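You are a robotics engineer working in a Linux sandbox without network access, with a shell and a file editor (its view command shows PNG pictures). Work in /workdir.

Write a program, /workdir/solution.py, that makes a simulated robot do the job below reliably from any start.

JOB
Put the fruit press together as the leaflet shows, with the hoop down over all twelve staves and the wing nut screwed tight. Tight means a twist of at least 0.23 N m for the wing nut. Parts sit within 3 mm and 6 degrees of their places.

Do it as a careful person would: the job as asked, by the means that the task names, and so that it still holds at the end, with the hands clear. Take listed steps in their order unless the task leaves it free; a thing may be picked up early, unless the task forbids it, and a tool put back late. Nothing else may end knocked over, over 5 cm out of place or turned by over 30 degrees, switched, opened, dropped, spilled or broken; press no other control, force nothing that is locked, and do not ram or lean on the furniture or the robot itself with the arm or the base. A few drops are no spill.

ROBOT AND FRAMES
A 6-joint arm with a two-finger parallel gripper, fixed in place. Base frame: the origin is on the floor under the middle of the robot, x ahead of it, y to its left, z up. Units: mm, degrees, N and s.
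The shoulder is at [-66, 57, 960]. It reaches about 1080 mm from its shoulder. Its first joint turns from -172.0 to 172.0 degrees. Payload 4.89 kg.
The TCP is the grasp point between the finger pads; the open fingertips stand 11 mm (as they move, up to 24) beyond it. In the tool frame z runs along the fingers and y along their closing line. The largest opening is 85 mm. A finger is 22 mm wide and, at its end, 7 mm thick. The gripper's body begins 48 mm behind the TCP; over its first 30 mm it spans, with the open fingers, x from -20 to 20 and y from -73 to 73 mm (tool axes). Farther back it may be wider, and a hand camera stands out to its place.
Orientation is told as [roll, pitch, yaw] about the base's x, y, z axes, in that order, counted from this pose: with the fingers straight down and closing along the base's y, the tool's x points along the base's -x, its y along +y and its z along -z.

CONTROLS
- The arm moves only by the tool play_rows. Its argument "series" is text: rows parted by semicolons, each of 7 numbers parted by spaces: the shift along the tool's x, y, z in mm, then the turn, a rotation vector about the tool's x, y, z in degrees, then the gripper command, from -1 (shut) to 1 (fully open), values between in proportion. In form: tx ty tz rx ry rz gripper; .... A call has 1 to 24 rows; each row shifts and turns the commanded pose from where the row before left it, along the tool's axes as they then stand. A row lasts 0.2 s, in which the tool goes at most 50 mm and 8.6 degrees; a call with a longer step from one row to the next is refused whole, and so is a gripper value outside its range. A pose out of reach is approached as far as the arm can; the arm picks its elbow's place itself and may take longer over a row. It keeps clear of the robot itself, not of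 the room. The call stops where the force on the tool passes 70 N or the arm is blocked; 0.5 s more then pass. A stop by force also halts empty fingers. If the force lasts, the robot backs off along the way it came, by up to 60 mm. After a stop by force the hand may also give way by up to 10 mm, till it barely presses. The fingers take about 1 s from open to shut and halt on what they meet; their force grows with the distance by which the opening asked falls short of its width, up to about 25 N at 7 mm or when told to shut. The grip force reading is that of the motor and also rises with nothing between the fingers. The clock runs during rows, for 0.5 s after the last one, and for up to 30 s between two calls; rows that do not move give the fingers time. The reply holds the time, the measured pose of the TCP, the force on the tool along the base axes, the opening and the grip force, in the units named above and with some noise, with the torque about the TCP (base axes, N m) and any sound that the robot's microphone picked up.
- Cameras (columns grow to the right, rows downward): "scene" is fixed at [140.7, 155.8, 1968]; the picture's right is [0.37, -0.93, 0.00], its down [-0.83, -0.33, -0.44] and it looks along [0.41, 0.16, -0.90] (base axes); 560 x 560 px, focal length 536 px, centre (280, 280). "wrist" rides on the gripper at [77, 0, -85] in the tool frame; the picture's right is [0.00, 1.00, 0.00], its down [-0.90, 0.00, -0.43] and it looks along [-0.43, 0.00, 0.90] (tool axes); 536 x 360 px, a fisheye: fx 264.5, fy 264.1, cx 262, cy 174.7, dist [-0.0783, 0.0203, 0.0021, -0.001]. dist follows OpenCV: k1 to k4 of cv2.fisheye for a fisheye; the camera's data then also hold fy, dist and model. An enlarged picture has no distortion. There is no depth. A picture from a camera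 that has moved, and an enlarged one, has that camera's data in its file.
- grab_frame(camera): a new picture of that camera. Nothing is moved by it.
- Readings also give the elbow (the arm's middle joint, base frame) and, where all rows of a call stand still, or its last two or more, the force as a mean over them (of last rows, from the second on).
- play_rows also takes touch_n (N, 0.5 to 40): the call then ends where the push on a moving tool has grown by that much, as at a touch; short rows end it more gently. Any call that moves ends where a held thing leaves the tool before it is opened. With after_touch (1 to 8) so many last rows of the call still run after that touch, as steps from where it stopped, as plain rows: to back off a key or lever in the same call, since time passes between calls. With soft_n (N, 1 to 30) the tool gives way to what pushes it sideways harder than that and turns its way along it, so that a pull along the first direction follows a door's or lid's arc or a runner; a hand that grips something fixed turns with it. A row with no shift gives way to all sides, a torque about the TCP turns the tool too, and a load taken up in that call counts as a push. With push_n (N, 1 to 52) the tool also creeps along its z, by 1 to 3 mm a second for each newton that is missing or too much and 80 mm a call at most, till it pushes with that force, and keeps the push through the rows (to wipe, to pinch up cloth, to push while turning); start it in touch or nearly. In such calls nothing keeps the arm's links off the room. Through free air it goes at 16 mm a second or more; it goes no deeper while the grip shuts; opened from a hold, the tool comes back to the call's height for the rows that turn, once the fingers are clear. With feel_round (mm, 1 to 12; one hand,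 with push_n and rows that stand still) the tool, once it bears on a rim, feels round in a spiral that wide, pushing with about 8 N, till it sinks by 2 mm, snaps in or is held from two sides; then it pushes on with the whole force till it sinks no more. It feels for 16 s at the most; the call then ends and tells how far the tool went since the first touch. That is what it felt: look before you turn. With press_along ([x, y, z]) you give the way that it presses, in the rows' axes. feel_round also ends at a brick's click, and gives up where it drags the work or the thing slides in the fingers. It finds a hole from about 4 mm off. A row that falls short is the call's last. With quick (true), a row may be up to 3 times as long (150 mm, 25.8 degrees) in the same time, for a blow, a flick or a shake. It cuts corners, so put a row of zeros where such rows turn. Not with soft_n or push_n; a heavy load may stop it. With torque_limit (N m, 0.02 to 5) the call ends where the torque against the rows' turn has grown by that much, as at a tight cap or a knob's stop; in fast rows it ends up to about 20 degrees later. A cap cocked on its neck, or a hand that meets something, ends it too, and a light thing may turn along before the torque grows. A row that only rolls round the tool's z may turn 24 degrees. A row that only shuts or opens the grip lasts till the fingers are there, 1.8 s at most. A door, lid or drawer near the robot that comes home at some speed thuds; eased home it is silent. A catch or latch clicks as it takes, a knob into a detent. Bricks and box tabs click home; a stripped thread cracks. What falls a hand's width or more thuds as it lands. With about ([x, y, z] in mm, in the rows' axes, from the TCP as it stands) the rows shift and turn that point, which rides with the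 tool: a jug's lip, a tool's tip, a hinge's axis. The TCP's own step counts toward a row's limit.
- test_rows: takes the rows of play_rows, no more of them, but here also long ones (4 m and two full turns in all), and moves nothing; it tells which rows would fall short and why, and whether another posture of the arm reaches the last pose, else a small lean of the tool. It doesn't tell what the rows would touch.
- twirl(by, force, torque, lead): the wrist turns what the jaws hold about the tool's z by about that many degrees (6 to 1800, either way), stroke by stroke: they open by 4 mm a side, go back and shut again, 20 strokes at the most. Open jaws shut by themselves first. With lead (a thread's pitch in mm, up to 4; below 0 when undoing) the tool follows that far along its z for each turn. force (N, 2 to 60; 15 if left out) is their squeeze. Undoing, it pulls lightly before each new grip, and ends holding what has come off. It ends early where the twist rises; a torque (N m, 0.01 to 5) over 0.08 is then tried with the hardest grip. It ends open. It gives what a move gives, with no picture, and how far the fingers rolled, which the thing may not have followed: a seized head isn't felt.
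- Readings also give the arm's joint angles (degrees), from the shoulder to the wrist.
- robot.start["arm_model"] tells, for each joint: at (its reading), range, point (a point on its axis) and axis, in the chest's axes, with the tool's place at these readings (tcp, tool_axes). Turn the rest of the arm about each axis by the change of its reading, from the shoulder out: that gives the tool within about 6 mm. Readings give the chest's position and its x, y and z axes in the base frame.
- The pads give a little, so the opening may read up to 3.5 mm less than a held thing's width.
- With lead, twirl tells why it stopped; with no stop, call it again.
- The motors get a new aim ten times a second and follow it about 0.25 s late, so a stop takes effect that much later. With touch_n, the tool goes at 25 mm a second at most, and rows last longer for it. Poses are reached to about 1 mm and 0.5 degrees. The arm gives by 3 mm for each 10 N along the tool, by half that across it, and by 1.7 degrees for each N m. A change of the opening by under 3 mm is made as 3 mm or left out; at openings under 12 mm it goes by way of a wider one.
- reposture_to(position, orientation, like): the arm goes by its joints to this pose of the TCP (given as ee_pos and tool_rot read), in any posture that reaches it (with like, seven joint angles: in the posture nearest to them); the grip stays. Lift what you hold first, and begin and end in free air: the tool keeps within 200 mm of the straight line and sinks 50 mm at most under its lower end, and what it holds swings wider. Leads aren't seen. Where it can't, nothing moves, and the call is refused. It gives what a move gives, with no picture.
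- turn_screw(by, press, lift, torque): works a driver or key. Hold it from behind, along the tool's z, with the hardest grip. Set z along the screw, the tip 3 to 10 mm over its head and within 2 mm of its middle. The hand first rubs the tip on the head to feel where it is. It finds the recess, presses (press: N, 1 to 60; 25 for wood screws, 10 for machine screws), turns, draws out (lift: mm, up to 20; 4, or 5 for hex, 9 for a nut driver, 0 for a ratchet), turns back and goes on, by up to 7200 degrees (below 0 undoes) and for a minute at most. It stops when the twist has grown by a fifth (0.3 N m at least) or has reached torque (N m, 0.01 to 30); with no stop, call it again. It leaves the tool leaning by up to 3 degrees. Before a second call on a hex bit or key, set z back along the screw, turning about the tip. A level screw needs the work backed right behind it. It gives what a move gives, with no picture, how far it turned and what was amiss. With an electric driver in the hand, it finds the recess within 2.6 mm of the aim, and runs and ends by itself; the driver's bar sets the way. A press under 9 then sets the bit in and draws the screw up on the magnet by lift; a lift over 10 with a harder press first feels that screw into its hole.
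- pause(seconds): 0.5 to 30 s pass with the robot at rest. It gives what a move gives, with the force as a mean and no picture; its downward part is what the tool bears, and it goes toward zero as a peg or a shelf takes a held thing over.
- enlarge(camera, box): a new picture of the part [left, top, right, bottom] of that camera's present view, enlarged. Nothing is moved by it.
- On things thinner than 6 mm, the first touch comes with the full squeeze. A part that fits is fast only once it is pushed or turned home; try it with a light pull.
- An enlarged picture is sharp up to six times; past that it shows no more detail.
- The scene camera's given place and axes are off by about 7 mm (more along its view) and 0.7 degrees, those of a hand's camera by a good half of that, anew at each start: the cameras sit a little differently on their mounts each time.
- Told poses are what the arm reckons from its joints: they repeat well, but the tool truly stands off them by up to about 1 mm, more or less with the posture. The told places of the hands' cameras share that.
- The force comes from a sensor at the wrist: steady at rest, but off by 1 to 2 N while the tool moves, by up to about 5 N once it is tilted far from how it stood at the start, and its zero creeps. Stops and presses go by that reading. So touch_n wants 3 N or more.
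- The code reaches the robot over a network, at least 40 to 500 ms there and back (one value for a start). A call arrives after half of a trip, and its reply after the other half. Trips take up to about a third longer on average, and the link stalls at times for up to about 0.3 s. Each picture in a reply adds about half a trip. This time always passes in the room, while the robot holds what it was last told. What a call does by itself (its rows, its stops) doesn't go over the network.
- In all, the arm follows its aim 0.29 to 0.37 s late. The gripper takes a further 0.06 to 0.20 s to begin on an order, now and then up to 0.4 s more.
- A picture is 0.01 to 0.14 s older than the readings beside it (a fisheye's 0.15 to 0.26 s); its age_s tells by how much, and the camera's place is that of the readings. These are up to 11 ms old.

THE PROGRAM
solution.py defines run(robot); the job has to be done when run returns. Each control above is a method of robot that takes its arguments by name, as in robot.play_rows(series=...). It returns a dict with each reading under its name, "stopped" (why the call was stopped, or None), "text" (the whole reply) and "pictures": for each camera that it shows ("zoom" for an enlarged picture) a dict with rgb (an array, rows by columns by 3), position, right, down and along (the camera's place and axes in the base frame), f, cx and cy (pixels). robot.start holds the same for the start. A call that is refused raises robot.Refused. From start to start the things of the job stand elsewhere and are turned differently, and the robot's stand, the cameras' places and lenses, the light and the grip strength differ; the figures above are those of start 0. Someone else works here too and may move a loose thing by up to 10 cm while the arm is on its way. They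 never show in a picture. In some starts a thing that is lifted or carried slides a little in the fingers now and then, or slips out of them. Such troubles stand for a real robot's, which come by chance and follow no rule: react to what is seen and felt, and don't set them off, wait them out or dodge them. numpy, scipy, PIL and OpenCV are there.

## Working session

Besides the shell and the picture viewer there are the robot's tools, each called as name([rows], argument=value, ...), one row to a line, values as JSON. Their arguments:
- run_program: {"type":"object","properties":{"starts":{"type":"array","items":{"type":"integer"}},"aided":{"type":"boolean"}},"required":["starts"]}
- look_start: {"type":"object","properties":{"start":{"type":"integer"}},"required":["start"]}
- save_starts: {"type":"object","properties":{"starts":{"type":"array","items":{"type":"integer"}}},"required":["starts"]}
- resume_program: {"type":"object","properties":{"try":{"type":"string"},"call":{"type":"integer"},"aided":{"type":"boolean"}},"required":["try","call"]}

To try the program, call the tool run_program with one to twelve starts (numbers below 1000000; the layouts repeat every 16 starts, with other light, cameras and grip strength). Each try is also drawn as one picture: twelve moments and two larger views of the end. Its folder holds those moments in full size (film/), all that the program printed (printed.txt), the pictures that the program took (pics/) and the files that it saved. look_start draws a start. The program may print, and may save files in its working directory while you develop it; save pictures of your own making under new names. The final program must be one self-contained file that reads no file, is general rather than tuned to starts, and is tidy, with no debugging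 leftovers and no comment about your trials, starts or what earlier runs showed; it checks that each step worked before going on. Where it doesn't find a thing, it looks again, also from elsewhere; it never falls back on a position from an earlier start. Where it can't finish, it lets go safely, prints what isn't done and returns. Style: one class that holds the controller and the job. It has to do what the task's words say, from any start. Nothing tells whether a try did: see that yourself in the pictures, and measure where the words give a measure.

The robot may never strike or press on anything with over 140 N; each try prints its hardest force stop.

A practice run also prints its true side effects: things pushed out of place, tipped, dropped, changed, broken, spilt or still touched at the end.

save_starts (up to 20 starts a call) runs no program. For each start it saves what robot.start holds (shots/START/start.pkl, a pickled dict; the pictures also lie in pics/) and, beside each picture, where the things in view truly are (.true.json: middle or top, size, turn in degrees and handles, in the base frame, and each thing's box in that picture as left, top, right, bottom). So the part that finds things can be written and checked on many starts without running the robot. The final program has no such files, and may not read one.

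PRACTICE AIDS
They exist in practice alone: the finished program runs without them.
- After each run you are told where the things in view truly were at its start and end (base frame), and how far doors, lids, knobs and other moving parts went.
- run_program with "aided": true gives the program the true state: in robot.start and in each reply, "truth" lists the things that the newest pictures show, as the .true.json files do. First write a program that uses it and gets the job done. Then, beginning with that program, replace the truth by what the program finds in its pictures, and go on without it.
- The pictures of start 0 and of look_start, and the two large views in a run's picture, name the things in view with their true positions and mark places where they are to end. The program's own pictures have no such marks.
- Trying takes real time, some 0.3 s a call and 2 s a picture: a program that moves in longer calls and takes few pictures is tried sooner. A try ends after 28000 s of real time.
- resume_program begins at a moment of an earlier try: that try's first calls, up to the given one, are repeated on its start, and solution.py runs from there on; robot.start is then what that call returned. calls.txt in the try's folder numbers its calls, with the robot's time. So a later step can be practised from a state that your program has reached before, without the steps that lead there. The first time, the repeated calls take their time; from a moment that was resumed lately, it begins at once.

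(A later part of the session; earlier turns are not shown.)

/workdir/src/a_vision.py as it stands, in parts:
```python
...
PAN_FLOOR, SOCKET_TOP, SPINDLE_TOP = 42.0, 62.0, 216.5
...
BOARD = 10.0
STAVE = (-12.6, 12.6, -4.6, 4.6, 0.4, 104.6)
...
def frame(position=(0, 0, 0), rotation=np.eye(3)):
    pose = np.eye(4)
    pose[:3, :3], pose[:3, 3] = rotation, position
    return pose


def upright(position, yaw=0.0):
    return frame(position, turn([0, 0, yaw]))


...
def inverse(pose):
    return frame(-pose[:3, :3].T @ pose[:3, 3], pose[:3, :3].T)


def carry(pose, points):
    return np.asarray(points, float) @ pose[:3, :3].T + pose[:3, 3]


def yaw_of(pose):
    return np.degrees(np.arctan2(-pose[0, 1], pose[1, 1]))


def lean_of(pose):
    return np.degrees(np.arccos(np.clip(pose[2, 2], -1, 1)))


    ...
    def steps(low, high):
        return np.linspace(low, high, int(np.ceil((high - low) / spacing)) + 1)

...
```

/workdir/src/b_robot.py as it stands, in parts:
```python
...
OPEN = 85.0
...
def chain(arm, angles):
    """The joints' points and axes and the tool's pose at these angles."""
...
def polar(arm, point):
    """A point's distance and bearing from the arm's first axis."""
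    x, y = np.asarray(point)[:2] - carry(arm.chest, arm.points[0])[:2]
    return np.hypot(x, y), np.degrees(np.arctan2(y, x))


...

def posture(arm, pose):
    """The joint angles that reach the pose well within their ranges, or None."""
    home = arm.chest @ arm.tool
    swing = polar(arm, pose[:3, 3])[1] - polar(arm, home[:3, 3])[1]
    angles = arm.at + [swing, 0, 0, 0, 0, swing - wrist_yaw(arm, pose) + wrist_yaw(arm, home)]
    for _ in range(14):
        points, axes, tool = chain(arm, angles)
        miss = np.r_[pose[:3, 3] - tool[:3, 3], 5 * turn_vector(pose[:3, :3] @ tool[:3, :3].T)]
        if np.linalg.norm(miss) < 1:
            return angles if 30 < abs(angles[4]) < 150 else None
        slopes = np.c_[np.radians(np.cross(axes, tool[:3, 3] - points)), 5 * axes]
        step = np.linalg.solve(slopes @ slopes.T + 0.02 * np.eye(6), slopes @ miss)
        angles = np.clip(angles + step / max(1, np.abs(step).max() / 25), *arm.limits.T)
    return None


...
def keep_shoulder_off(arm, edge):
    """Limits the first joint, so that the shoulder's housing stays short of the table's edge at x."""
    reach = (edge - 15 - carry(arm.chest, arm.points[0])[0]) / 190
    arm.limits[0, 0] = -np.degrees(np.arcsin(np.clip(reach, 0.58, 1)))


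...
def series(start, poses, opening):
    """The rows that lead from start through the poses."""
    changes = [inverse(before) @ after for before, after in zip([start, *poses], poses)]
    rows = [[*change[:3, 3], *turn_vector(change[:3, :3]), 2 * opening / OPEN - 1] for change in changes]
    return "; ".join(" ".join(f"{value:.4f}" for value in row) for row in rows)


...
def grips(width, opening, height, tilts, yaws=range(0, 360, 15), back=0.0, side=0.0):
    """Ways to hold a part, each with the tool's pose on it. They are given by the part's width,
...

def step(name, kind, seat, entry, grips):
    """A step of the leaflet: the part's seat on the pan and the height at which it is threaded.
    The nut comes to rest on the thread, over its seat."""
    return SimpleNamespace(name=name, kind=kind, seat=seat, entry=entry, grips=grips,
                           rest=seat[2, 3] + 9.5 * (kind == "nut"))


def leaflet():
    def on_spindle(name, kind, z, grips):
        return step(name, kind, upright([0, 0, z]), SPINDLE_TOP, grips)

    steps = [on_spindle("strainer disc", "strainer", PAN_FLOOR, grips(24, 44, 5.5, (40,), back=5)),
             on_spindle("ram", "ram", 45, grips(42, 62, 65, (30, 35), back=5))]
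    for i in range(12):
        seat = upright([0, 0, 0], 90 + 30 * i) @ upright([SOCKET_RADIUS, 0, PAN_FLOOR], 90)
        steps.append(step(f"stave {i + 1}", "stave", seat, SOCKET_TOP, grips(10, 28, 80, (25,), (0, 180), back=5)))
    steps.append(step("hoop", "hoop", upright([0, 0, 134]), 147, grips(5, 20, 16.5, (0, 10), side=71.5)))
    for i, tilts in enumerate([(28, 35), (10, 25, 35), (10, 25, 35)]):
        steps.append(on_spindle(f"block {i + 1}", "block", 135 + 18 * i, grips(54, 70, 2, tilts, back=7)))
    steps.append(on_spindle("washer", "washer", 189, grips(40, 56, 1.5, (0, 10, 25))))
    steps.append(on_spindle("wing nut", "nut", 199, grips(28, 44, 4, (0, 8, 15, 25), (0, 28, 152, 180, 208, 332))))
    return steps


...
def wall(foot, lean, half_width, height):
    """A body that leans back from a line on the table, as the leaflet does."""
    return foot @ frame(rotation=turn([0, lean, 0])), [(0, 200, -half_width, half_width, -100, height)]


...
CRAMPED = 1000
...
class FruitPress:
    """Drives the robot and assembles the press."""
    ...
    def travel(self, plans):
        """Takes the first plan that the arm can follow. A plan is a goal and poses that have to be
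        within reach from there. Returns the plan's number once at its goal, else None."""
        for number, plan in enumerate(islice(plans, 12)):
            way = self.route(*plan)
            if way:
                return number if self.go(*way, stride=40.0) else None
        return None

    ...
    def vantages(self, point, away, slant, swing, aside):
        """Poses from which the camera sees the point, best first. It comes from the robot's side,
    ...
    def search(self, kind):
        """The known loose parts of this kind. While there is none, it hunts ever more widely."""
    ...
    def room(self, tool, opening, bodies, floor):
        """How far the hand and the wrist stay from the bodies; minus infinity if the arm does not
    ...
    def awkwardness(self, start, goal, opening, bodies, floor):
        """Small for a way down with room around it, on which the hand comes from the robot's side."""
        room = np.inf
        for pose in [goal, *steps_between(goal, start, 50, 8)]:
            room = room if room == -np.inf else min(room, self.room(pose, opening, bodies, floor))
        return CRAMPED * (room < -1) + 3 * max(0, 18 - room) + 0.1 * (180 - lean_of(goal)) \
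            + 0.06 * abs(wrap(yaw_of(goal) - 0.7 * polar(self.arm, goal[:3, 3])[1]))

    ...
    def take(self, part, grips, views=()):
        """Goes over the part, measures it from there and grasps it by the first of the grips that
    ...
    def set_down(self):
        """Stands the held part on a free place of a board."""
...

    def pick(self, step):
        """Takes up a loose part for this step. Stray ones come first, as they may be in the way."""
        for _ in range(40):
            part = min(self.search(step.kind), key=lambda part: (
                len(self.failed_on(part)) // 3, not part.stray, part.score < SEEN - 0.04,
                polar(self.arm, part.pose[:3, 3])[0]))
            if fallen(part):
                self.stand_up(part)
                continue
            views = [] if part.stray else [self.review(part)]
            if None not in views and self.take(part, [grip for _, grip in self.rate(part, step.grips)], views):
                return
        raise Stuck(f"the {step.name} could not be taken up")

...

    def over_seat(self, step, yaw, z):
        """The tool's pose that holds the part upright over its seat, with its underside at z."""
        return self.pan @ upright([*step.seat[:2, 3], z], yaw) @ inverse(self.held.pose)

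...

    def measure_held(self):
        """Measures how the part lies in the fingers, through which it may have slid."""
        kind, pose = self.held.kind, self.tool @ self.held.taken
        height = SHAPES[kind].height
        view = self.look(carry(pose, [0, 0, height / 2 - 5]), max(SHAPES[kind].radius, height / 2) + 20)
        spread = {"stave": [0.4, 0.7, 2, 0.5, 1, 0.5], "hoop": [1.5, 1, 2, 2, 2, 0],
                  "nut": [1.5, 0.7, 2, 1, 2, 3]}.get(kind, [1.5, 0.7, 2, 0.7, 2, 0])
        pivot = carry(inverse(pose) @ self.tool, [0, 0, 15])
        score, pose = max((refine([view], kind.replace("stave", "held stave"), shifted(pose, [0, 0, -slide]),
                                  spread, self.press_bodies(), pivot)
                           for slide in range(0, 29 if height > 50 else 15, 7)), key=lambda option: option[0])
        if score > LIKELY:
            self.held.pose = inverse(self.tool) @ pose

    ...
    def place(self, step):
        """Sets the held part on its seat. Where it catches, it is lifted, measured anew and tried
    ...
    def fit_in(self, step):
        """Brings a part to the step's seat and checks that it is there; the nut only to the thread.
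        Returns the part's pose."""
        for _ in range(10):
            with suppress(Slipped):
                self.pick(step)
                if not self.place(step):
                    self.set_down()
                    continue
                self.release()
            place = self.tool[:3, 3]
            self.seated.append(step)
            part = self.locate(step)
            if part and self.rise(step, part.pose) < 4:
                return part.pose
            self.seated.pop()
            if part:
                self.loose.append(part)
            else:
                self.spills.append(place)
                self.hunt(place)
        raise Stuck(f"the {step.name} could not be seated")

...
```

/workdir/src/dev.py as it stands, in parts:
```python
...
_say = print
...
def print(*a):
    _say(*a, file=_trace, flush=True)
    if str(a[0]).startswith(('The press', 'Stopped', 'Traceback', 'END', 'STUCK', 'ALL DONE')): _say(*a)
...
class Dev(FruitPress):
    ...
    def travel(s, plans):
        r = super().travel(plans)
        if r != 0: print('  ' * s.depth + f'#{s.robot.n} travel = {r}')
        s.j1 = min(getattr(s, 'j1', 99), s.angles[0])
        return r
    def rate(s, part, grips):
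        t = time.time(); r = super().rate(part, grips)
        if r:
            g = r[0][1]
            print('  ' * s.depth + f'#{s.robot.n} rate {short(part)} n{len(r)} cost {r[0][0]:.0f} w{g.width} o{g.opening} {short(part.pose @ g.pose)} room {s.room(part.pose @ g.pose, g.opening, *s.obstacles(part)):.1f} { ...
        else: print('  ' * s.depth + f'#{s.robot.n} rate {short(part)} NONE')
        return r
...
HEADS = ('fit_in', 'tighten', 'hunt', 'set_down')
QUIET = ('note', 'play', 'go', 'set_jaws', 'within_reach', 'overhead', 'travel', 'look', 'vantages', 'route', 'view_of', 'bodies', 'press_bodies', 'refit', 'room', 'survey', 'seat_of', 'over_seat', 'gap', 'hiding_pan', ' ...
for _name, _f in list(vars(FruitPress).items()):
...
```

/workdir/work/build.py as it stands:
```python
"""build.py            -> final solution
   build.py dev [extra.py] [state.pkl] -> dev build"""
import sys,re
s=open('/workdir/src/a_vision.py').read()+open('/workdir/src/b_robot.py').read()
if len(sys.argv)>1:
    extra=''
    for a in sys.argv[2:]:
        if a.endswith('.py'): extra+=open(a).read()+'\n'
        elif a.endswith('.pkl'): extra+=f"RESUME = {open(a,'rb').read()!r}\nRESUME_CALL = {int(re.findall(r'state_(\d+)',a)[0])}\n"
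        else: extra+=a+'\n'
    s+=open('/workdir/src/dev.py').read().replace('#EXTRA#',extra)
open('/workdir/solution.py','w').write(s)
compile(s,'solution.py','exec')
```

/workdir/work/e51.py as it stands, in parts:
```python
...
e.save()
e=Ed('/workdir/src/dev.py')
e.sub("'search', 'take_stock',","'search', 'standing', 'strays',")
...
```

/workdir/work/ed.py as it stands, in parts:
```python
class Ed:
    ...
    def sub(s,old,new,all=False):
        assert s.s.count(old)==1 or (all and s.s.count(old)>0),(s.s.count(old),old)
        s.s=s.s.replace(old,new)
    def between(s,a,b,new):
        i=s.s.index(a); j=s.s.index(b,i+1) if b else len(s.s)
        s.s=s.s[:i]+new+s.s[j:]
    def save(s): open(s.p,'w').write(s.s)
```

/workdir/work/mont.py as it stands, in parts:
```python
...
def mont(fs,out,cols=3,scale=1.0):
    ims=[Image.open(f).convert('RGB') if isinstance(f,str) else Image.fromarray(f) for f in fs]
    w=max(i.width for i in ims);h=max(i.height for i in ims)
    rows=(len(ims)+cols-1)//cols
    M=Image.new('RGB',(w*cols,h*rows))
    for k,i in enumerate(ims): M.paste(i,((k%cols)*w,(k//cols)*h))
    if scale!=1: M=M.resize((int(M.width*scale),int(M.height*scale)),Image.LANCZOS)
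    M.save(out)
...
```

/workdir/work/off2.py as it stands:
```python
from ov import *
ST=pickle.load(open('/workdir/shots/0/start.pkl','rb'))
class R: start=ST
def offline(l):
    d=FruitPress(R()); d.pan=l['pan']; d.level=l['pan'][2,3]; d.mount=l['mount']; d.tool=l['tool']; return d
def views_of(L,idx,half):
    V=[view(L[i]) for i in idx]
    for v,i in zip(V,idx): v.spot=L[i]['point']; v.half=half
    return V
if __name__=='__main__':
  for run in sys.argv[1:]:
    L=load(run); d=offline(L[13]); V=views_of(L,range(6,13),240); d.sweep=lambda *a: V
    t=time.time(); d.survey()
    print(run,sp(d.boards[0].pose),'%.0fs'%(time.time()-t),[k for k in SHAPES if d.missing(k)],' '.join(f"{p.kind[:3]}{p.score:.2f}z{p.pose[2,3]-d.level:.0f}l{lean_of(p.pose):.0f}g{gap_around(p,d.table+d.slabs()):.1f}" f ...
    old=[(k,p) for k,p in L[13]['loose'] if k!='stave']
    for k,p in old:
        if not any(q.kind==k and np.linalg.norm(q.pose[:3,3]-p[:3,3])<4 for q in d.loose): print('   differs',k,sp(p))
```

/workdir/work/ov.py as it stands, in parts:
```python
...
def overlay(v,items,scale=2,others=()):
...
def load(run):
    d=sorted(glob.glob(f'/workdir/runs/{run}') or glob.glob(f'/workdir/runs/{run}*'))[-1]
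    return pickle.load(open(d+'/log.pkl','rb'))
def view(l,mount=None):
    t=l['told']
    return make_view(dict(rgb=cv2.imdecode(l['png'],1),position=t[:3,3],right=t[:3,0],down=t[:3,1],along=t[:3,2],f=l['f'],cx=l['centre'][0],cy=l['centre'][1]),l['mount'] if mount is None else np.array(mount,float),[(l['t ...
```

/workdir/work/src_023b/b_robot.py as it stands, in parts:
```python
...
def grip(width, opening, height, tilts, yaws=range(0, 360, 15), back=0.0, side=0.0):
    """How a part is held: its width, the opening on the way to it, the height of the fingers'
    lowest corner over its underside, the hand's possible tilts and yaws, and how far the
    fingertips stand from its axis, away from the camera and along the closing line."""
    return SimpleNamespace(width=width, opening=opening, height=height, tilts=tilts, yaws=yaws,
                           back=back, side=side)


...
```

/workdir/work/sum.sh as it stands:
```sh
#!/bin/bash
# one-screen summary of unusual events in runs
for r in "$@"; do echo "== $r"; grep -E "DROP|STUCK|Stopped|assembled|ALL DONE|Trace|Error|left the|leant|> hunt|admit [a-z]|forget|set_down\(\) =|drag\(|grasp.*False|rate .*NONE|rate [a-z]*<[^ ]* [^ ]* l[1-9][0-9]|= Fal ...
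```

```bash
cd /workdir; cat > work/main_c.py <<'EOF'
def MAIN(d):
    import re
    R = d.robot.r
    for j3 in (100, 125):
        line = []
        for j1 in range(-60, 101, 10):
            poses = [chain(d.arm, np.array([j1, j2, j3, j3 + j2 - 0.0, 90, 0]))[2] for j2 in [5, *range(-8, -72, -3)]]
            mid = chain(d.arm, (d.angles + np.array([j1, 5, j3, j3 + 5, 90, 0])) / 2)[2]
            text = R.test_rows(series=series(d.aim, [mid] + poses, OPEN))
            m = re.search(r'would fall short: row (\d+).*?\(row \d+: ([^;]*);', text)
            line.append((j1, [99, 5, *range(-8, -72, -3)][int(m.group(1)) - 1], m.group(2)[-8:]) if m else (j1, None))
        _say(j3, line, lean_of(poses[0]))
EOF
python work/build.py dev work/main_c.py
```

```text
(no output)
```

run_program(starts=[405,404], aided=true)

```text
start 405: the program ran to its end; ended at 0 s after 1 calls; force stops 0; side effects: none; picture: runs/032_start405/film.png
truly, at the start (base frame, mm): fruit press pan middle [395.0, 246.0, 1008.0], turned -92.0 degrees; beech stave middle [311.0, 609.0, 962.0], turned -90.0 degrees; beech stave middle [312.0, 552.0, 962.0], turned -90.0 degrees; beech stave middle [312.0, 495.0, 962.0], turned -89.0 degrees; beech stave middle [371.0, 609.0, 962.0], turned -90.0 degrees; beech stave middle [372.0, 552.0, 962.0], turned -89.0 degrees; beech stave middle [372.0, 495.0, 962.0], turned -89.0 degrees; beech stave middle [431.0, 610.0, 962.0], turned -89.0 degrees; beech stave middle [432.0, 553.0, 962.0], turned -89.0 degrees; beech stave middle [432.0, 496.0, 962.0], turned -89.0 degrees; beech stave middle [491.0, 610.0, 962.0], turned -89.0 degrees; beech stave middle [492.0, 553.0, 962.0], turned -89.0 degrees; beech stave middle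 [492.0, 496.0, 962.0], turned -89.0 degrees; strainer disc middle [319.0, 40.0, 919.0], turned -89.0 degrees; pressing ram middle [296.0, -147.0, 955.0], turned 116.0 degrees; basket hoop middle [476.0, -73.0, 924.0], turned -89.0 degrees
truly, at the end (base frame, mm): fruit press pan middle [395.0, 246.0, 1008.0], turned -92.0 degrees; beech stave middle [311.0, 609.0, 962.0], turned -90.0 degrees; beech stave middle [312.0, 552.0, 962.0], turned -90.0 degrees; beech stave middle [312.0, 495.0, 962.0], turned -89.0 degrees; beech stave middle [371.0, 609.0, 962.0], turned -90.0 degrees; beech stave middle [372.0, 552.0, 962.0], turned -89.0 degrees; beech stave middle [372.0, 495.0, 962.0], turned -89.0 degrees; beech stave middle [431.0, 610.0, 962.0], turned -89.0 degrees; beech stave middle [432.0, 553.0, 962.0], turned -89.0 degrees; beech stave middle [432.0, 496.0, 962.0], turned -89.0 degrees; beech stave middle [491.0, 610.0, 962.0], turned -89.0 degrees; beech stave middle [492.0, 553.0, 962.0], turned -89.0 degrees; beech stave middle [492.0, 496.0, 962.0], turned -89.0 degrees; strainer disc middle [319.0, 40.0, 919.0], turned -89.0 degrees; pressing ram middle [296.0, -147.0, 955.0], turned 116.0 degrees; basket hoop middle [476.0, -73.0, 924.0], turned -89.0 degrees
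Traceback (most recent call last):
  File "solution.py", line 1822, in run
    MAIN(d)
    ~~~~^^^
  File "solution.py", line 1805, in MAIN
    m = re.search(r'would fall short: row (\d+).*?\(row \d+: ([^;]*);', text)
TypeError: expected string or bytes-like object, got 'dict'

END real 0.2541079521179199 sim 0 calls 0 pics 0 min j1 None

start 404: the program ran to its end; ended at 0 s after 1 calls; force stops 0; side effects: none; picture: runs/032_start404/film.png
truly, at the start (base frame, mm): fruit press pan middle [494.0, 303.0, 1008.0], turned -87.0 degrees; beech stave middle [415.0, 662.0, 962.0], turned -90.0 degrees; beech stave middle [415.0, 605.0, 962.0], turned -90.0 degrees; beech stave middle [415.0, 548.0, 962.0], turned -90.0 degrees; beech stave middle [475.0, 662.0, 962.0], turned -90.0 degrees; beech stave middle [475.0, 605.0, 962.0], turned -90.0 degrees; beech stave middle [475.0, 548.0, 962.0], turned -90.0 degrees; beech stave middle [535.0, 662.0, 962.0], turned -90.0 degrees; beech stave middle [535.0, 605.0, 962.0], turned -90.0 degrees; beech stave middle [535.0, 548.0, 962.0], turned -90.0 degrees; beech stave middle [595.0, 662.0, 962.0], turned -90.0 degrees; beech stave middle [595.0, 605.0, 962.0], turned -90.0 degrees; beech stave middle [595.0, 548.0, 962.0], turned -90.0 degrees; strainer disc middle [400.0, 111.0, 919.0], turned -161.0 degrees; pressing ram middle [384.0, -47.0, 955.0], turned -141.0 degrees; basket hoop middle [573.0, -21.0, 924.0], turned -90.0 degrees
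truly, at the end (base frame, mm): fruit press pan middle [494.0, 303.0, 1008.0], turned -87.0 degrees; beech stave middle [415.0, 662.0, 962.0], turned -90.0 degrees; beech stave middle [415.0, 605.0, 962.0], turned -90.0 degrees; beech stave middle [415.0, 548.0, 962.0], turned -90.0 degrees; beech stave middle [475.0, 662.0, 962.0], turned -90.0 degrees; beech stave middle [475.0, 605.0, 962.0], turned -90.0 degrees; beech stave middle [475.0, 548.0, 962.0], turned -90.0 degrees; beech stave middle [535.0, 662.0, 962.0], turned -90.0 degrees; beech stave middle [535.0, 605.0, 962.0], turned -90.0 degrees; beech stave middle [535.0, 548.0, 962.0], turned -90.0 degrees; beech stave middle [595.0, 662.0, 962.0], turned -90.0 degrees; beech stave middle [595.0, 605.0, 962.0], turned -90.0 degrees; beech stave middle [595.0, 548.0, 962.0], turned -90.0 degrees; strainer disc middle [400.0, 111.0, 919.0], turned -161.0 degrees; pressing ram middle [384.0, -47.0, 955.0], turned -141.0 degrees; basket hoop middle [573.0, -21.0, 924.0], turned -90.0 degrees
Traceback (most recent call last):
  File "solution.py", line 1822, in run
    MAIN(d)
    ~~~~^^^
  File "solution.py", line 1805, in MAIN
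    m = re.search(r'would fall short: row (\d+).*?\(row \d+: ([^;]*);', text)
TypeError: expected string or bytes-like object, got 'dict'

END real 0.20276904106140137 sim 0 calls 0 pics 0 min j1 None
```

```bash
cd /workdir; sed -i "s/OPEN))$/OPEN))['text']/" work/main_c.py; python work/build.py dev work/main_c.py
```

```text
(no output)
```

run_program(starts=[404], aided=true)

```text
start 404: the program ran to its end; ended at 2 s after 34 calls; force stops 0; side effects: none; picture: runs/033_start404/film.png
truly, at the start (base frame, mm): fruit press pan middle [494.0, 303.0, 1008.0], turned -87.0 degrees; beech stave middle [415.0, 662.0, 962.0], turned -90.0 degrees; beech stave middle [415.0, 605.0, 962.0], turned -90.0 degrees; beech stave middle [415.0, 548.0, 962.0], turned -90.0 degrees; beech stave middle [475.0, 662.0, 962.0], turned -90.0 degrees; beech stave middle [475.0, 605.0, 962.0], turned -90.0 degrees; beech stave middle [475.0, 548.0, 962.0], turned -90.0 degrees; beech stave middle [535.0, 662.0, 962.0], turned -90.0 degrees; beech stave middle [535.0, 605.0, 962.0], turned -90.0 degrees; beech stave middle [535.0, 548.0, 962.0], turned -90.0 degrees; beech stave middle [595.0, 662.0, 962.0], turned -90.0 degrees; beech stave middle [595.0, 605.0, 962.0], turned -90.0 degrees; beech stave middle [595.0, 548.0, 962.0], turned -90.0 degrees; strainer disc middle [400.0, 111.0, 919.0], turned -161.0 degrees; pressing ram middle [384.0, -47.0, 955.0], turned -141.0 degrees; basket hoop middle [573.0, -21.0, 924.0], turned -90.0 degrees
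truly, at the end (base frame, mm): fruit press pan middle [494.0, 303.0, 1008.0], turned -87.0 degrees; beech stave middle [415.0, 662.0, 962.0], turned -90.0 degrees; beech stave middle [415.0, 605.0, 962.0], turned -90.0 degrees; beech stave middle [415.0, 548.0, 962.0], turned -90.0 degrees; beech stave middle [475.0, 662.0, 962.0], turned -90.0 degrees; beech stave middle [475.0, 605.0, 962.0], turned -90.0 degrees; beech stave middle [475.0, 548.0, 962.0], turned -90.0 degrees; beech stave middle [535.0, 662.0, 962.0], turned -90.0 degrees; beech stave middle [535.0, 605.0, 962.0], turned -90.0 degrees; beech stave middle [535.0, 548.0, 962.0], turned -90.0 degrees; beech stave middle [595.0, 662.0, 962.0], turned -90.0 degrees; beech stave middle [595.0, 605.0, 962.0], turned -90.0 degrees; beech stave middle [595.0, 548.0, 962.0], turned -90.0 degrees; strainer disc middle [400.0, 111.0, 919.0], turned -161.0 degrees; pressing ram middle [384.0, -47.0, 955.0], turned -141.0 degrees; basket hoop middle [573.0, -21.0, 924.0], turned -90.0 degrees
100 [(-60, None), (-50, None), (-40, None), (-30, None), (-20, None), (-10, None), (0, None), (10, -62, "t's body"), (20, -62, "t's body"), (30, -32, "t's body"), (40, -20, "t's body"), (50, -17, "t's body"), (60, -17, "t's body"), (70, -17, "t's body"), (80, -14, "t's body"), (90, -11, "t's body"), (100, -8, "t's body")] 180.0
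125 [(-60, None), (-50, None), (-40, None), (-30, None), (-20, None), (-10, None), (0, None), (10, None), (20, None), (30, -32, "t's body"), (40, -20, "t's body"), (50, -20, "t's body"), (60, -17, "t's body"), (70, -17, "t's body"), (80, -14, "t's body"), (90, -11, "t's body"), (100, -8, "t's body")] 180.0
END real 7.804225921630859 sim 0 calls 0 pics 0 min j1 None
```

```bash
cd /workdir/work; cat > e54.py <<'EOF'
from ed import Ed
e=Ed()
e.sub('''def posture(arm, pose):''','''def comfortable(angles):
    """Whether the wrist is well away from being straight and the elbow from the robot's body behind it."""
    return 30 < abs(angles[4]) < 150 and angles[1] > np.interp(angles[0], [8, 22, 30, 40, 70, 100],
                                                               [-95, -55, -26, -17, -13, -4])


def posture(arm, pose):''')
e.sub('''            return angles if 30 < abs(angles[4]) < 150 else None''','''            return angles if comfortable(angles) else None''')
e.sub('''def step(name, kind, seat, entry, grips):
    """A step of the leaflet: the part's seat on the pan and the height at which it is threaded.
    The nut comes to rest on the thread, over its seat."""
    return SimpleNamespace(name=name, kind=kind, seat=seat, entry=entry, grips=grips,
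                           rest=seat[2, 3] + 9.5 * (kind == "nut"))
''','''def step(name, kind, seat, entry, grips, spare=None):
    """A step of the leaflet: the part's seat on the pan, the height at which it is threaded, its grips
    and spare ones for a seat that those do not reach. The nut comes to rest on the thread, over its seat."""
    return SimpleNamespace(name=name, kind=kind, seat=seat, entry=entry, grips=grips, spare=spare or grips,
                           rest=seat[2, 3] + 9.5 * (kind == "nut"),
                           yaws=yaw_of(seat) + np.arange(0, 360, 180 if kind == "stave" else 15))
''')
e.sub('''        steps.append(step(f"stave {i + 1}", "stave", seat, SOCKET_TOP, grips(10, 28, 80, (25,), (0, 180), back=5)))''',
'''        steps.append(step(f"stave {i + 1}", "stave", seat, SOCKET_TOP,
                          *(grips(10, 28, 80, [25 * side], (0, 180), back=5 * side) for side in (1, -1))))''')
e.sub('''    def pick(self, step):''','''    def pick(self, step, grips):''')
e.sub('''self.take(part, [grip for _, grip in self.rate(part, step.grips)], views):''','''self.take(part, [grip for _, grip in self.rate(part, grips)], views):''')
e.between('''    def over_seat(''','''    def measure_held(''','''    def over_seat(self, step, yaw, z, grip=None):
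        """The tool's pose that holds the part, as it is held or with this grip, upright over its seat
        with its underside at z."""
        return self.pan @ upright([*step.seat[:2, 3], z], yaw) @ (grip.pose if grip else inverse(self.held.pose))

    def reaches_seat(self, step, grip):
        """Whether the arm gets the part down to its seat with this grip."""
        return any(all(posture(self.arm, self.over_seat(step, yaw, z, grip)) is not None
                       for z in (SPINDLE_TOP + 25, SPINDLE_TOP / 2, step.seat[2, 3] - 15)) for yaw in step.yaws)

    def bring(self, step):
        """Takes the held part over its seat, turned so that the hand has most room. Returns the
        part's yaw on the pan, or None."""
        bodies, seat = self.bodies()[len(self.seated) + 1:], step.seat[2, 3]
        yaws = sorted(step.yaws, key=lambda yaw: self.awkwardness(
            *(self.over_seat(step, yaw, z) for z in (step.entry + 20, seat)),
            self.held.grip.opening, bodies, self.level))
        chosen = self.travel([self.over_seat(step, yaw, z) for z in (SPINDLE_TOP + 25, seat - 15)] for yaw in yaws)
        return None if chosen is None else yaws[chosen]

''')
e.sub('''        for _ in range(10):
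            with suppress(Slipped):
                self.pick(step)
                if not self.place(step):
                    self.set_down()
''','''        choices = sorted([step.grips, step.spare], key=lambda grips: not self.reaches_seat(step, grips[0]))
        for _ in range(10):
            with suppress(Slipped):
                self.pick(step, choices[0])
                if not self.place(step):
                    self.set_down()
                    choices.reverse()
''')
e.sub('islice(plans, 12)','islice(plans, 24)')
e.save()
e=Ed('/workdir/src/dev.py')
e.sub("'standing', 'strays',","'standing', 'strays', 'reaches_seat',")
e.save()
EOF
python e54.py; cat > t28.py <<'EOF'
from off2 import *
out,arm=pickle.load(open('../runs/031_start405/map.pkl','rb'))
OK,BAD=pickle.load(open('selfcol.pkl','rb'))
print('bad accepted',sum(comfortable(a) for a in BAD),'of',len(BAD),'ok refused',sum(not comfortable(a) for a in OK),'of',len(OK))
print([a[:3].round() for a in BAD if comfortable(a)])
d=FruitPress(R()); d.level=900
for rx,ry in ((405,505),(405,555),(455,655),(505,655),(555,655),(605,555)):
    rack=upright([rx,ry,910]); d.leaflet=[wall(rack@frame([147,-301,-BOARD]),30,211,300)]; keep_shoulder_off(d.arm,rx-202)
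    for dx,dy in ((-75,-60),(-75,0),(-75,60),(0,60),(0,-60),(40,0)):
        line=''
        for yaw in (0,15):
            d.pan=upright([rx+dx,ry-305+dy,900],yaw)
            for s in d.steps[:15]+d.steps[15::2]:
                if s.kind!='stave' and yaw: continue
                c='.' if d.reaches_seat(s,s.grips[0]) else 'n' if d.reaches_seat(s,s.spare[0]) else 'X'
                if c!='X':
                    g=(s.grips if c=='.' else s.spare)[0]
                    cost=min(d.awkwardness(d.over_seat(s,y,s.entry+20,g),d.over_seat(s,y,s.seat[2,3],g),g.opening,[],900) for y in s.yaws[::1 if s.kind=='stave' else 2])
                    if cost>CRAMPED: c='C'
                line+=c
            line+=' '
        nut=d.pan@d.steps[-1].seat; last=polar(d.arm,nut[:3,3])[1]-75
        t=all(posture(d.arm,upright(nut[:3,3]+[0,0,z],last+a)@d.steps[-1].grips[0].pose) is not None for a in (-90,0,90,180,210) for z in (4,49))
        v=[len(list(islice(d.vantages(carry(d.pan,[0,0,100]),300,sl,0,0),1))) for sl in (20,40)]
        print((rx+dx,ry-305+dy),line,t,v,flush=True)
EOF
time python t28.py
```

```text
bad accepted 24 of 126 ok refused 116 of 4526
[array([  8., -59., 147.]), array([ 13., -54., 147.]), array([ 13., -54., 147.]), array([  8., -59., 147.]), array([ 13., -54., 147.]), array([ 13., -54., 147.]), array([ -1., -64., 150.]), array([ -2., -56., 147.]), array([ -2., -51., 145.]), array([ -6., -52., 148.]), array([ -7., -44., 144.]), array([-19., -51., 149.]), array([-12., -34., 142.]), array([ -7., -52., 148.]), array([ -7., -44., 144.]), array([ -1., -39., 141.]), array([-29., -67., 131.]), array([-28., -62., 131.]), array([-23., -54., 130.]), array([-42., -59., 132.]), array([-21., -42., 129.]), array([-28., -62., 131.]), array([-23., -54., 130.]), array([-11., -47.,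  88.])]
(330, 140) .................. ............  True [1, 1]
(330, 200) ..n............... n...........  True [1, 1]
(330, 260) ...n.............. n...........  True [1, 1]
(405, 260) .................. ............  True [1, 1]
(405, 140) .................. ............  True [1, 1]
(445, 200) .................. ............  True [1, 1]
(330, 190) ..n............... ............  True [1, 1]
(330, 250) ...n.............. n...........  True [1, 1]
(330, 310) ...nn...n......... nn..........  True [1, 1]
(405, 310) .................. ............  True [1, 1]
(405, 190) .................. ............  True [1, 1]
(445, 250) .................. ............  True [1, 1]
(380, 290) .................. ............  True [1, 1]
(380, 350) .................. ............  True [1, 1]
(380, 410) .................. ............  True [1, 1]
(455, 410) .................. ............  True [1, 1]
(455, 290) .................. ............  True [1, 1]
(495, 350) .................. ............  True [1, 1]
(430, 290) .................. ............  True [1, 1]
(430, 350) .................. ............  True [1, 1]
(430, 410) .................. ............  True [1, 1]
(505, 410) .................. ............  True [1, 1]
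(505, 290) .................. ............  True [1, 1]
(545, 350) .................. ............  True [1, 1]
(480, 290) .................. ............  True [1, 1]
(480, 350) .................. ............  True [1, 1]
(480, 410) .................. ............  True [1, 1]
(555, 410) .................. ............  True [1, 1]
(555, 290) .................. ............  True [1, 1]
(595, 350) .................. ............  True [1, 1]
(530, 190) .................. ............  True [1, 1]
(530, 250) .................. ............  True [1, 1]
(530, 310) .................. ............  True [1, 1]
(605, 310) .................. ............  True [1, 1]
(605, 190) .................. ............  True [1, 1]
(645, 250) .................. ............  True [1, 1]
real	0m17.715s
user	0m17.842s
sys	0m0.056s
```

```bash
cd /workdir; cat > work/sum2.sh <<'EOF'
#!/bin/bash
for r in "$@"; do N=900 W=400 /workdir/work/sum.sh $r | grep -vE "^forget|^admit +\||TEXT|= False near" | sed -E 's/ \| of .*//; s/ t[0-9]+ real[0-9]+//; s/ room.*//; s/\.[0-9]([,> ]|$)/\1/g' | awk '/> hunt/{h++; next} {if(h) printf "(%d hunts) ", h; h=0; print}' | cut -c1-${W:-130} | head -${N:-22}; done
EOF
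chmod +x work/sum2.sh; N=26 work/sum2.sh 030_start404 030_start412
```

```text
== 030_start404
#101 DROP ram 10 18 <470,200,1238 y23 l27> thud
#112 locate(ram) = None
(1 hunts) admit ram<475,182,904 y0 l7>s0.54
#316 place(stave 4) = False
#323 set_down() = None
#400 place(stave 4) = False
#407 set_down() = None
#484 place(stave 4) = False
#491 set_down() = None
#809 place(stave 10) = False
#815 set_down() = None
#892 place(stave 10) = False
#898 set_down() = None
#975 place(stave 10) = False
#981 set_down() = None
(1 hunts) admit block<458,333,1051 y0 l2>s0.68
#1193 DROP block 3 8 12 <461,333,1163 y17 l9> None
#1204 locate(block 3) = None
(1 hunts) admit block<457,333,1051 y0 l0>s0.72
#1242 locate(block 3) = None
(2 hunts) admit block<458,333,1051 y0 l2>s0.72
#1293 locate(block 3) = None
(1 hunts) admit block<457,333,1051 y-0 l1>s0.82
#1332 locate(block 3) = None
(1 hunts) admit block<457,333,1051 y0 l1>s0.79
== 030_start412
#437 DROP hoop 6 18 <602,115,1176 y9 l0> thud
#448 locate(hoop) = None
(1 hunts) admit hoop<611,48,918 y-0 l7>s0.67
admit block<661,76,908 y-0 l0>s0.41
#514 DROP block 2 6 12 <583,205,1164 y18 l9> thud
#525 locate(block 2) = None
(1 hunts) admit block<530,254,1032 y0 l1>s0.86
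#569 locate(block 2) = None
(1 hunts) admit block<623,146,898 y-0 l0>s0.57
(1 hunts) admit block<479,428,908 y-0 l0>s0.64
#635 DROP block 3 18 21 <535,258,1164 y26 l10> None
#646 locate(block 3) = None
(1 hunts) admit block<531,255,1051 y-0 l1>s0.67
#684 locate(block 3) = None
(2 hunts) admit block<531,255,1051 y-0 l0>s0.77
#736 locate(block 3) = None
(4 hunts) admit block<530,255,1051 y0 l0>s0.73
#813 locate(block 3) = None
(3 hunts) admit block<530,255,1051 y0 l1>s0.81
#878 locate(block 3) = None
(1 hunts) admit block<529,254,1051 y0 l1>s0.69
#928 locate(block 3) = None
(1 hunts) admit block<529,255,1051 y-0 l0>s0.87
#968 locate(block 3) = None
(1 hunts) admit block<643,250,963 y1 l67>s0.42
```

```bash
cd /workdir; grep -E "fit_in\(stave|lower\(stave" runs/030_start404/trace.txt | grep -v "= <" | sed -E 's/^ +#[0-9]+ //; s/t[0-9]+ real[0-9]+ //; s/lower\(stave [0-9]+,//; s/ = /=/; s/False/F/; s/True/T/; s/ gap/g/' | tr '\n' ' ' | sed 's/> fit_in/\n/g' | cut -c1-900; echo; sed -n '/> fit_in(stave 4/,/place(stave 4) = False/p' runs/030_start404/trace.txt | grep -E "measure_held|track_pan|play" | cut -c1-190 | head -14
```

```text
#144 
(stave 1) 180.00,[-0.5 -0.2])=Fg18.6 180.00,[-1.8 -0.2])=Fg19.7 180.00,[-0.5 -0.2])=Fg18.3 180.00,[ 0.8 -0.2])=Fg20.1 180.00,[-0.5 -1.5])=Tg1.6 #190 
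(stave 2) -150.00,[-0.5 -0.6])=Fg18.6 -150.00,[-1.8 -0.6])=Tg1.7 #218 
(stave 3) -120.00,[-0.8 -0.6])=Tg1.1 #240 
(stave 4) -90.00,[-0.8 -0.6])=Fg18.8 -90.00,[-2.1 -0.6])=Fg21.2 -90.00,[-0.8 -0.6])=Fg19.3 -90.00,[ 0.5 -0.6])=Fg18.7 -90.00,[-0.8 -1.9])=Fg20.1 -90.00,[-0.8  0.8])=Fg18.9 -90.00,[-3.5 -0.6])=Fg21.2 -90.00,[ 1.8 -0.6])=Fg19.0 -90.00,[-0.8 -0.6])=Fg18.6 -90.00,[-4.8 -0.6])=Fg21.0 -90.00,[ 3.1 -0.6])=Fg19.8 -90.00,[-0.8 -0.6])=Fg20.7 -90.00,[-2.1 -0.6])=Fg20.5 -90.00,[-0.8 -0.6])=Fg18.2 -90.00,[ 0.5 -0.6])=Fg18.2 -90.00,[-0.8 -1.9])=Fg19.6 -90.00,[-0.8  0.8])=Fg19.0 -90.00,[-3.5 -0.6])=Fg20.7 -90.00,[ 1.8 -0.6])=Fg18.9 -90.00,[-0.8 -0.6])=Fg19.2 -90.00,[-4.8 -0.6])=Fg21.2 -90.00,[ 3.1 -0.6])=Fg18.4 -90.00,[-0.8 -0.6])=Fg20.2 -90.00,[-2.1 -0.6])=Fg20.5 -90.00,[-0.8 -0.6])=Fg18.9 -90.00,[ 0.5 -0.6])=Fg18.9 -90.00,[-0.8 -1.9])=Fg20.7 -90.00,[-0.8  0.8])=Fg18.2 -90.00,[-3.5 -0.6])=Fg20.8 -90.00,[ 1.8 -0.6])=Fg18.7 -90.00,[-0.8 -0.6])=Fg19.4 -90.00,[-4.8 -0.6])=Fg20.8 -90.00,[ 3.1 -0.6])=Fg19.7
(stave 5) 120.00,[-0.8 -0.2])=Fg18.8 120.00,[-2.1 -0.2])=Fg20.5 120.00,[-0.8 -0.2])=Fg19.6 120.00,[ 0.5 -0.2])=Fg20.3 120.00,[-0.8 -1.5])=Tg1.6 #591 
(stave 6) 150.00,[-0.8 -0.6])=Fg18.7 150.00,[-2.1 -0.6])=Fg20.1 150.00,[-0.8 -0.6])=Fg19.6 150.00,[ 0.5 -0.6])=Fg20.0 150.00,[-0.8 -1.9])=Tg1.5 #637 
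(stave 7) 180.00,[-0.8 -0.9])=Tg2.0 #659 
(stave 8) 210.00,[-0.8 -0.9])=Fg19.3 210.00,[-2.1 -0.9])=Fg19.4 210.00,[-0.8 -0.9])=Tg1.8 #693 
(stave 9) 240.00,[-0.8 -0.9])=Fg18.7 240.00,[-2.1 -0.9])=Fg19.8 240.00,[-0.8 -0.9])=Fg19.3 240.00,[ 0.5 -0.9])=Tg1.5 #733 
(stave 10) 270.00,[-0.5 -0.9])=Fg18.0 270.00,[-1.8 -0.9])=Fg20.3 270.00,[-0.5 -0.9])=Fg18.4 270.00,[ 0.8 -0.9])=Fg18.6 270.00,[-0.5 -2.2])=Fg21.1 270.00,[-0.5  0.4])=Fg18.2 270.00,[-3.1 -0.9])=Fg20.6 270.00,[ 2.1 -0.9])=Fg17.8 270.00,[-0.5 -0.9])=Fg18.7 270.00,[-4.4 -0.9])=Fg21.0 270.00,[ 3.4 -0.9])=Fg21.0 270.00,[-0.5 -0.9])=Fg20.6 270.00,[-1.8 -0.9])=Fg20.9 270.00,[-0.5 -0.9])=Fg18.5 270.00,[ 0.8 -0.9])=Fg18.8 270.00,[-0.5 -2.2])=Fg20.1 270.00,[-0.5  0.4])=Fg18.8 270.00,[-3.1 -0.9])=Fg20.8 270.00,[ 2.1 -0.9])=Fg18.9 270.00,[-0.5 -0.9])=Fg19.1 270.00,[-4.4 -0.9])=Fg20.4 270.00,[ 3.4 -0.9])=Fg19.0 270.00,[-0.5 -0.9])=Fg17.8 270.00,[-1.8 -0.9])=Fg20.7 270.00,[-0.5 -0.9])=Fg18.5 270.00,[ 0.8 -0.9])=Fg18.4 270.00,[-0.5 -2.2])=Fg20.5 270.00,[-0.5  0.4])=Fg18.1 270.00,[-3.1 -0.9])=Fg20.5 270.00,[ 2.1 -0.9])=Fg18.0 270.00,[-0.5 -0.9])=Fg19.1 270.00,[-4.4 -0.9])=Fg20.3 270.00,[ 3.4 -0.9])=Fg20.
(stave 11) 120.00,[-0.5 -0.6])=Tg0.4 #1057 
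(stave 12) 150.00,[-0.5 -0.6])=Fg19.1 150.00,[-1.8 -0.6])=Fg19.2 150.00,[-0.5 -0.6])=Fg18.6 150.00,[ 0.8 -0.6])=Fg19.3 150.00,[-0.5 -1.9])=Tg1.4 

    #253 measure_held() = None s[0.76,0.44,0.46,0.46,0.40] moved<0.6,0.6,1.3 y0.5 l0.4>[ 0.2 -0.3  0.5] w9.9
    #254 track_pan(view67) = True  pan<457.4,333.0,898.2 y-177.9 l0.0> s[0.58]
      #256 t505 play{'touch_n': 5} n16 ok=False <518.6,329.4,1064.0 y91.6 l24.7> err[-0.8  0.8 33.8][ 0.2  0.1 -0.1] F[-1.2  0.   0.6] M[0.06 -0.19 -0.07] w9.9
    #259 measure_held() = None s[0.76,0.46,0.47,0.45,0.37] moved<-0.1,0.1,-0.1 y-0.0 l0.1>[ 0.1  0.  -0. ] w9.9
    #260 track_pan(view69) = True  pan<457.6,332.9,898.2 y-177.9 l0.0> s[0.58]
      #262 t518 play{'touch_n': 5} n16 ok=False <519.4,327.2,1066.5 y91.6 l24.5> err[-0.2 -0.  36.2][-0.1 -0.1 -0. ] F[-0.4 -0.5  0.8] M[0.02 -0.10 -0.02] w9.9
    #265 measure_held() = None s[0.78,0.52,0.53,0.40,0.27] moved<-0.0,-0.0,-0.0 y-0.0 l0.1>[-0.1 -0.  -0. ] w9.9
    #266 track_pan(view71) = True  pan<457.6,332.8,898.1 y-177.9 l0.0> s[0.58]
      #268 t532 play{'touch_n': 5} n16 ok=False <519.4,328.6,1064.6 y91.6 l24.8> err[-0.1  0.2 34.3][-0.1  0.2 -0. ] F[-1.2  0.4  1.2] M[-0.07 -0.12 -0.04] w9.9
    #271 measure_held() = None s[0.75,0.48,0.54,0.44,0.35] moved<0.0,0.2,-0.1 y-0.0 l0.1>[ 0.1 -0.  -0. ] w9.9
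    #272 track_pan(view73) = True  pan<457.2,333.1,898.2 y-177.9 l0.0> s[0.57]
      #274 t546 play{'touch_n': 5} n16 ok=False <519.3,329.9,1064.1 y91.6 l24.3> err[ 0.1 -0.1 33.7][ 0.1 -0.3 -0.2] F[-1.   0.4 -0.7] M[-0.02 -0.13 -0.06] w9.9
    #277 measure_held() = None s[0.75,0.53,0.48,0.43,0.40] moved<0.1,-0.0,0.5 y-0.1 l0.2>[ 0.2 -0.1 -0.1] w9.9
    #278 track_pan(view75) = True  pan<457.4,333.1,898.2 y-177.9 l0.0> s[0.58]
```

```bash
cd /workdir; cat work/probes.py | head -30; for r in runs/027* runs/029* runs/030*; do echo "$(basename $r) $(grep -m1 -o 'mount\[.*' $r/trace.txt) ok $(grep -c 'lower(stave.*True' $r/trace.txt) fail $(grep -c 'lower(stave.*False' $r/trace.txt) last $(grep 'lower(stave.*True' $r/trace.txt | tail -1 | grep -o '\[.*\]') held $(grep -A0 'measure_held.*w\(9\|10\)\.' $r/trace.txt | grep -o 'moved<[^ ]*' | sed 's/moved<//' | awk -F, '($1>0.3||$1<-0.3||$2>0.3||$2<-0.3){x+=($1>0?$1:-$1);y+=($2>0?$2:-$2);n++} END{if(n) printf "%.2f %.2f n%d",x/n,y/n,n}')"; done; grep -E "lower\(stave (4|10),.*True|refind|calibrate" runs/030_start404/trace.txt | cut -c1-200
```

```text
import re,glob,sys,collections
tot=collections.Counter()
for d in sorted(sum([glob.glob(f'/workdir/runs/{p}*') for p in sys.argv[1:]],[])):
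    import os
    f=d+'/trace.txt' if os.path.exists(d+'/trace.txt') else d+'/printed.txt'
    n=0;out=[];mv=[]
    for l in open(f):
        m=re.search(r'lower\(stave (\d+),([-0-9.]+),\[([-0-9]+),([-0-9]+)\]\) = (T|F)',l)
        if m:
            tot[(m[3],m[4],m[5])]+=1; n+=m[5]=='T'
            if m[5]=='T' and (m[3],m[4])!=('0','0'): out.append(f"s{m[1]}:{m[3]},{m[4]}")
    print(d[-12:],n,' '.join(out))
for k in sorted(tot): print(k,tot[k],end='; ')
027_start127 mount[2.99, -0.47, -7.28, 0.25, -0.0, 0.11] ok 12 fail 1 last [0,0] held 0.44 0.73 n12
027_start129 mount[0.98, 3.9, -5.11, 0.07, -0.05, 0.06] ok 12 fail 11 last [-1,0] held 0.78 0.61 n16
027_start130 mount[0.22, -1.37, 4.18, 0.42, 0.34, 0.34] ok 12 fail 14 last [0,0] held 1.19 0.42 n20
027_start132 mount[-0.31, -2.41, -1.31, 0.1, -0.16, 0.51] ok 12 fail 5 last [0,0] held 0.79 0.58 n13
027_start138 mount[-0.01, 1.56, 9.19, -0.26, -0.03, 0.19] ok 12 fail 16 last [0,0] held 0.66 0.50 n21
027_start141 mount[-2.4, -2.4, 3.59, 0.29, 0.37, 0.04] ok 12 fail 7 last [0,0] held 0.52 1.09 n13
029_start401 mount[-0.57, -3.24, -5.88, 0.04, -0.06, -0.3] ok 12 fail 6 last [-0.8  0.1] held 0.87 0.37 n16
029_start402 mount[2.06, -0.07, -8.44, -0.42, -0.36, -0.34] ok 11 fail 26 last [ 1.8 -0.2] held 0.68 0.46 n23
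029_start403 mount[1.23, 1.42, 0.03, -0.29, 0.25, -0.23] ok 12 fail 16 last [-0.8  0.1] held 0.40 0.44 n24
029_start406 mount[-2.99, 0.76, 8.97, 0.01, -0.11, 0.08] ok 12 fail 5 last [-0.8 -0.2] held 0.64 0.46 n14
029_start408 mount[1.2, -4.08, 2.34, 0.15, 0.3, 0.07] ok 11 fail 4 last [-1.2 -0.2] held 0.75 0.49 n11
029_start413 mount[-1.04, 0.96, -3.76, 0.09, 0.1, -0.21] ok 11 fail 8 last [-0.5 -0.2] held 0.64 0.72 n16
030_start400 mount[2.38, -5.1, 3.21, -0.15, 0.03, -0.08] ok 12 fail 6 last [-0.5 -0.2] held 0.25 0.66 n13
030_start404 mount[0.0, 0.0, 0.0, 0.0, 0.0, 0.0] ok 12 fail 98 last [-0.5 -1.9] held 0.46 0.69 n47
030_start405 mount[0.0, 0.0, 0.0, 0.0, 0.0, 0.0] ok 7 fail 15 last [-1.8 -0.6] held 0.48 0.49 n13
030_start407 mount[-1.3, 1.07, 2.36, 0.27, 0.32, -0.08] ok 12 fail 13 last [-0.8 -0.2] held 0.67 0.47 n18
030_start409 mount[2.9, 0.11, -2.0, 0.48, 0.01, -0.03] ok 12 fail 12 last [-0.8  0.1] held 0.88 0.43 n22
030_start410 mount[4.59, -1.39, -3.45, -0.08, -0.11, 0.12] ok 12 fail 7 last [-0.5  0.1] held 0.42 0.73 n13
030_start411 mount[0.0, 0.0, 0.0, 0.0, 0.0, 0.0] ok 12 fail 7 last [-0.5  0.1] held 0.58 0.51 n17
030_start412 mount[-1.73, -0.47, -8.91, -0.37, 0.37, -0.23] ok 12 fail 12 last [-1.2 -0.2] held 0.90 0.30 n14
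  #28 calibrate(<508.6,298.6,901.3 y2.1 l0.0>) = False  panNone mount[0.0, 0.0, 0.0, 0.0, 0.0, 0.0]
  #44 calibrate(<508.6,298.6,901.3 y2.1 l0.0>) = True  pan<458.1,332.8,898.2 y-177.8 l0.0> mount[2.95, 2.01, 3.0, 0.1, 0.21, 0.28]
    #538 lower(stave 4,-90.00,[-0.8  0.8]) = True gap0.8
    #1028 lower(stave 10,270.00,[-0.5  0.4]) = True gap0.9
```

```bash
cd /workdir/work; cat > t29.py <<'EOF'
from ov import *
L=load('030_start404')
a=overlay(view(L[66]),[('held stave',L[66]['tool']@L[67]['held'][1])],1.8)
b=overlay(view(L[67]),[('pan',L[68]['pan'])],1.8,[(L[67]['tool']@L[67]['held'][1],[STAVE])])
mont([a,b],'v.png',2)
print(L[66]['told'][:3,3]-(L[66]['tool']@np.r_[76.95,0,-83.6,1])[:3])
for l in L[:330:12]: print((l['told'][:3,3]-(l['tool']@np.r_[76.95,0,-83.6,1])[:3]).round(1),end=' ')
EOF
python t29.py
```

```text
[ 0.5 -0.2  0.1]
[0.8 0.6 0. ] [0.7 0.5 0.1] [ 0.3 -0.2  0.2] [ 0.2  0.4 -0. ] [ 0.4  0.2 -0. ] [ 0.6 -0.1  0.2] [ 0.4 -0.  -0.1] [ 0.5 -0.1 -0. ] [ 0.6 -0.1 -0.1] [ 0.6  0.2 -0. ] [ 0.5 -0.2 -0.3] [0.5 0.1 0. ] [ 0.6 -0.1  0.3] [ 0.3  0.3 -0. ] [ 0.5  0.4 -0.1] [ 0.2  0.3 -0.2] [0.3 0.  0.1] [ 0.8 -0.1 -0.1] [ 0.8  0.  -0.4] [ 0.6 -0.2 -0.3] [ 0.9  0.1 -0.1] [ 0.7 -0.2 -0.1] [ 0.7 -0.3  0.2] [ 0.6 -0.3  0.1] [ 0.4  0.1 -0. ] [ 0.5  0.4 -0.3] [0.9 0.2 0.2] [1.2 0.2 0.2] 
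```

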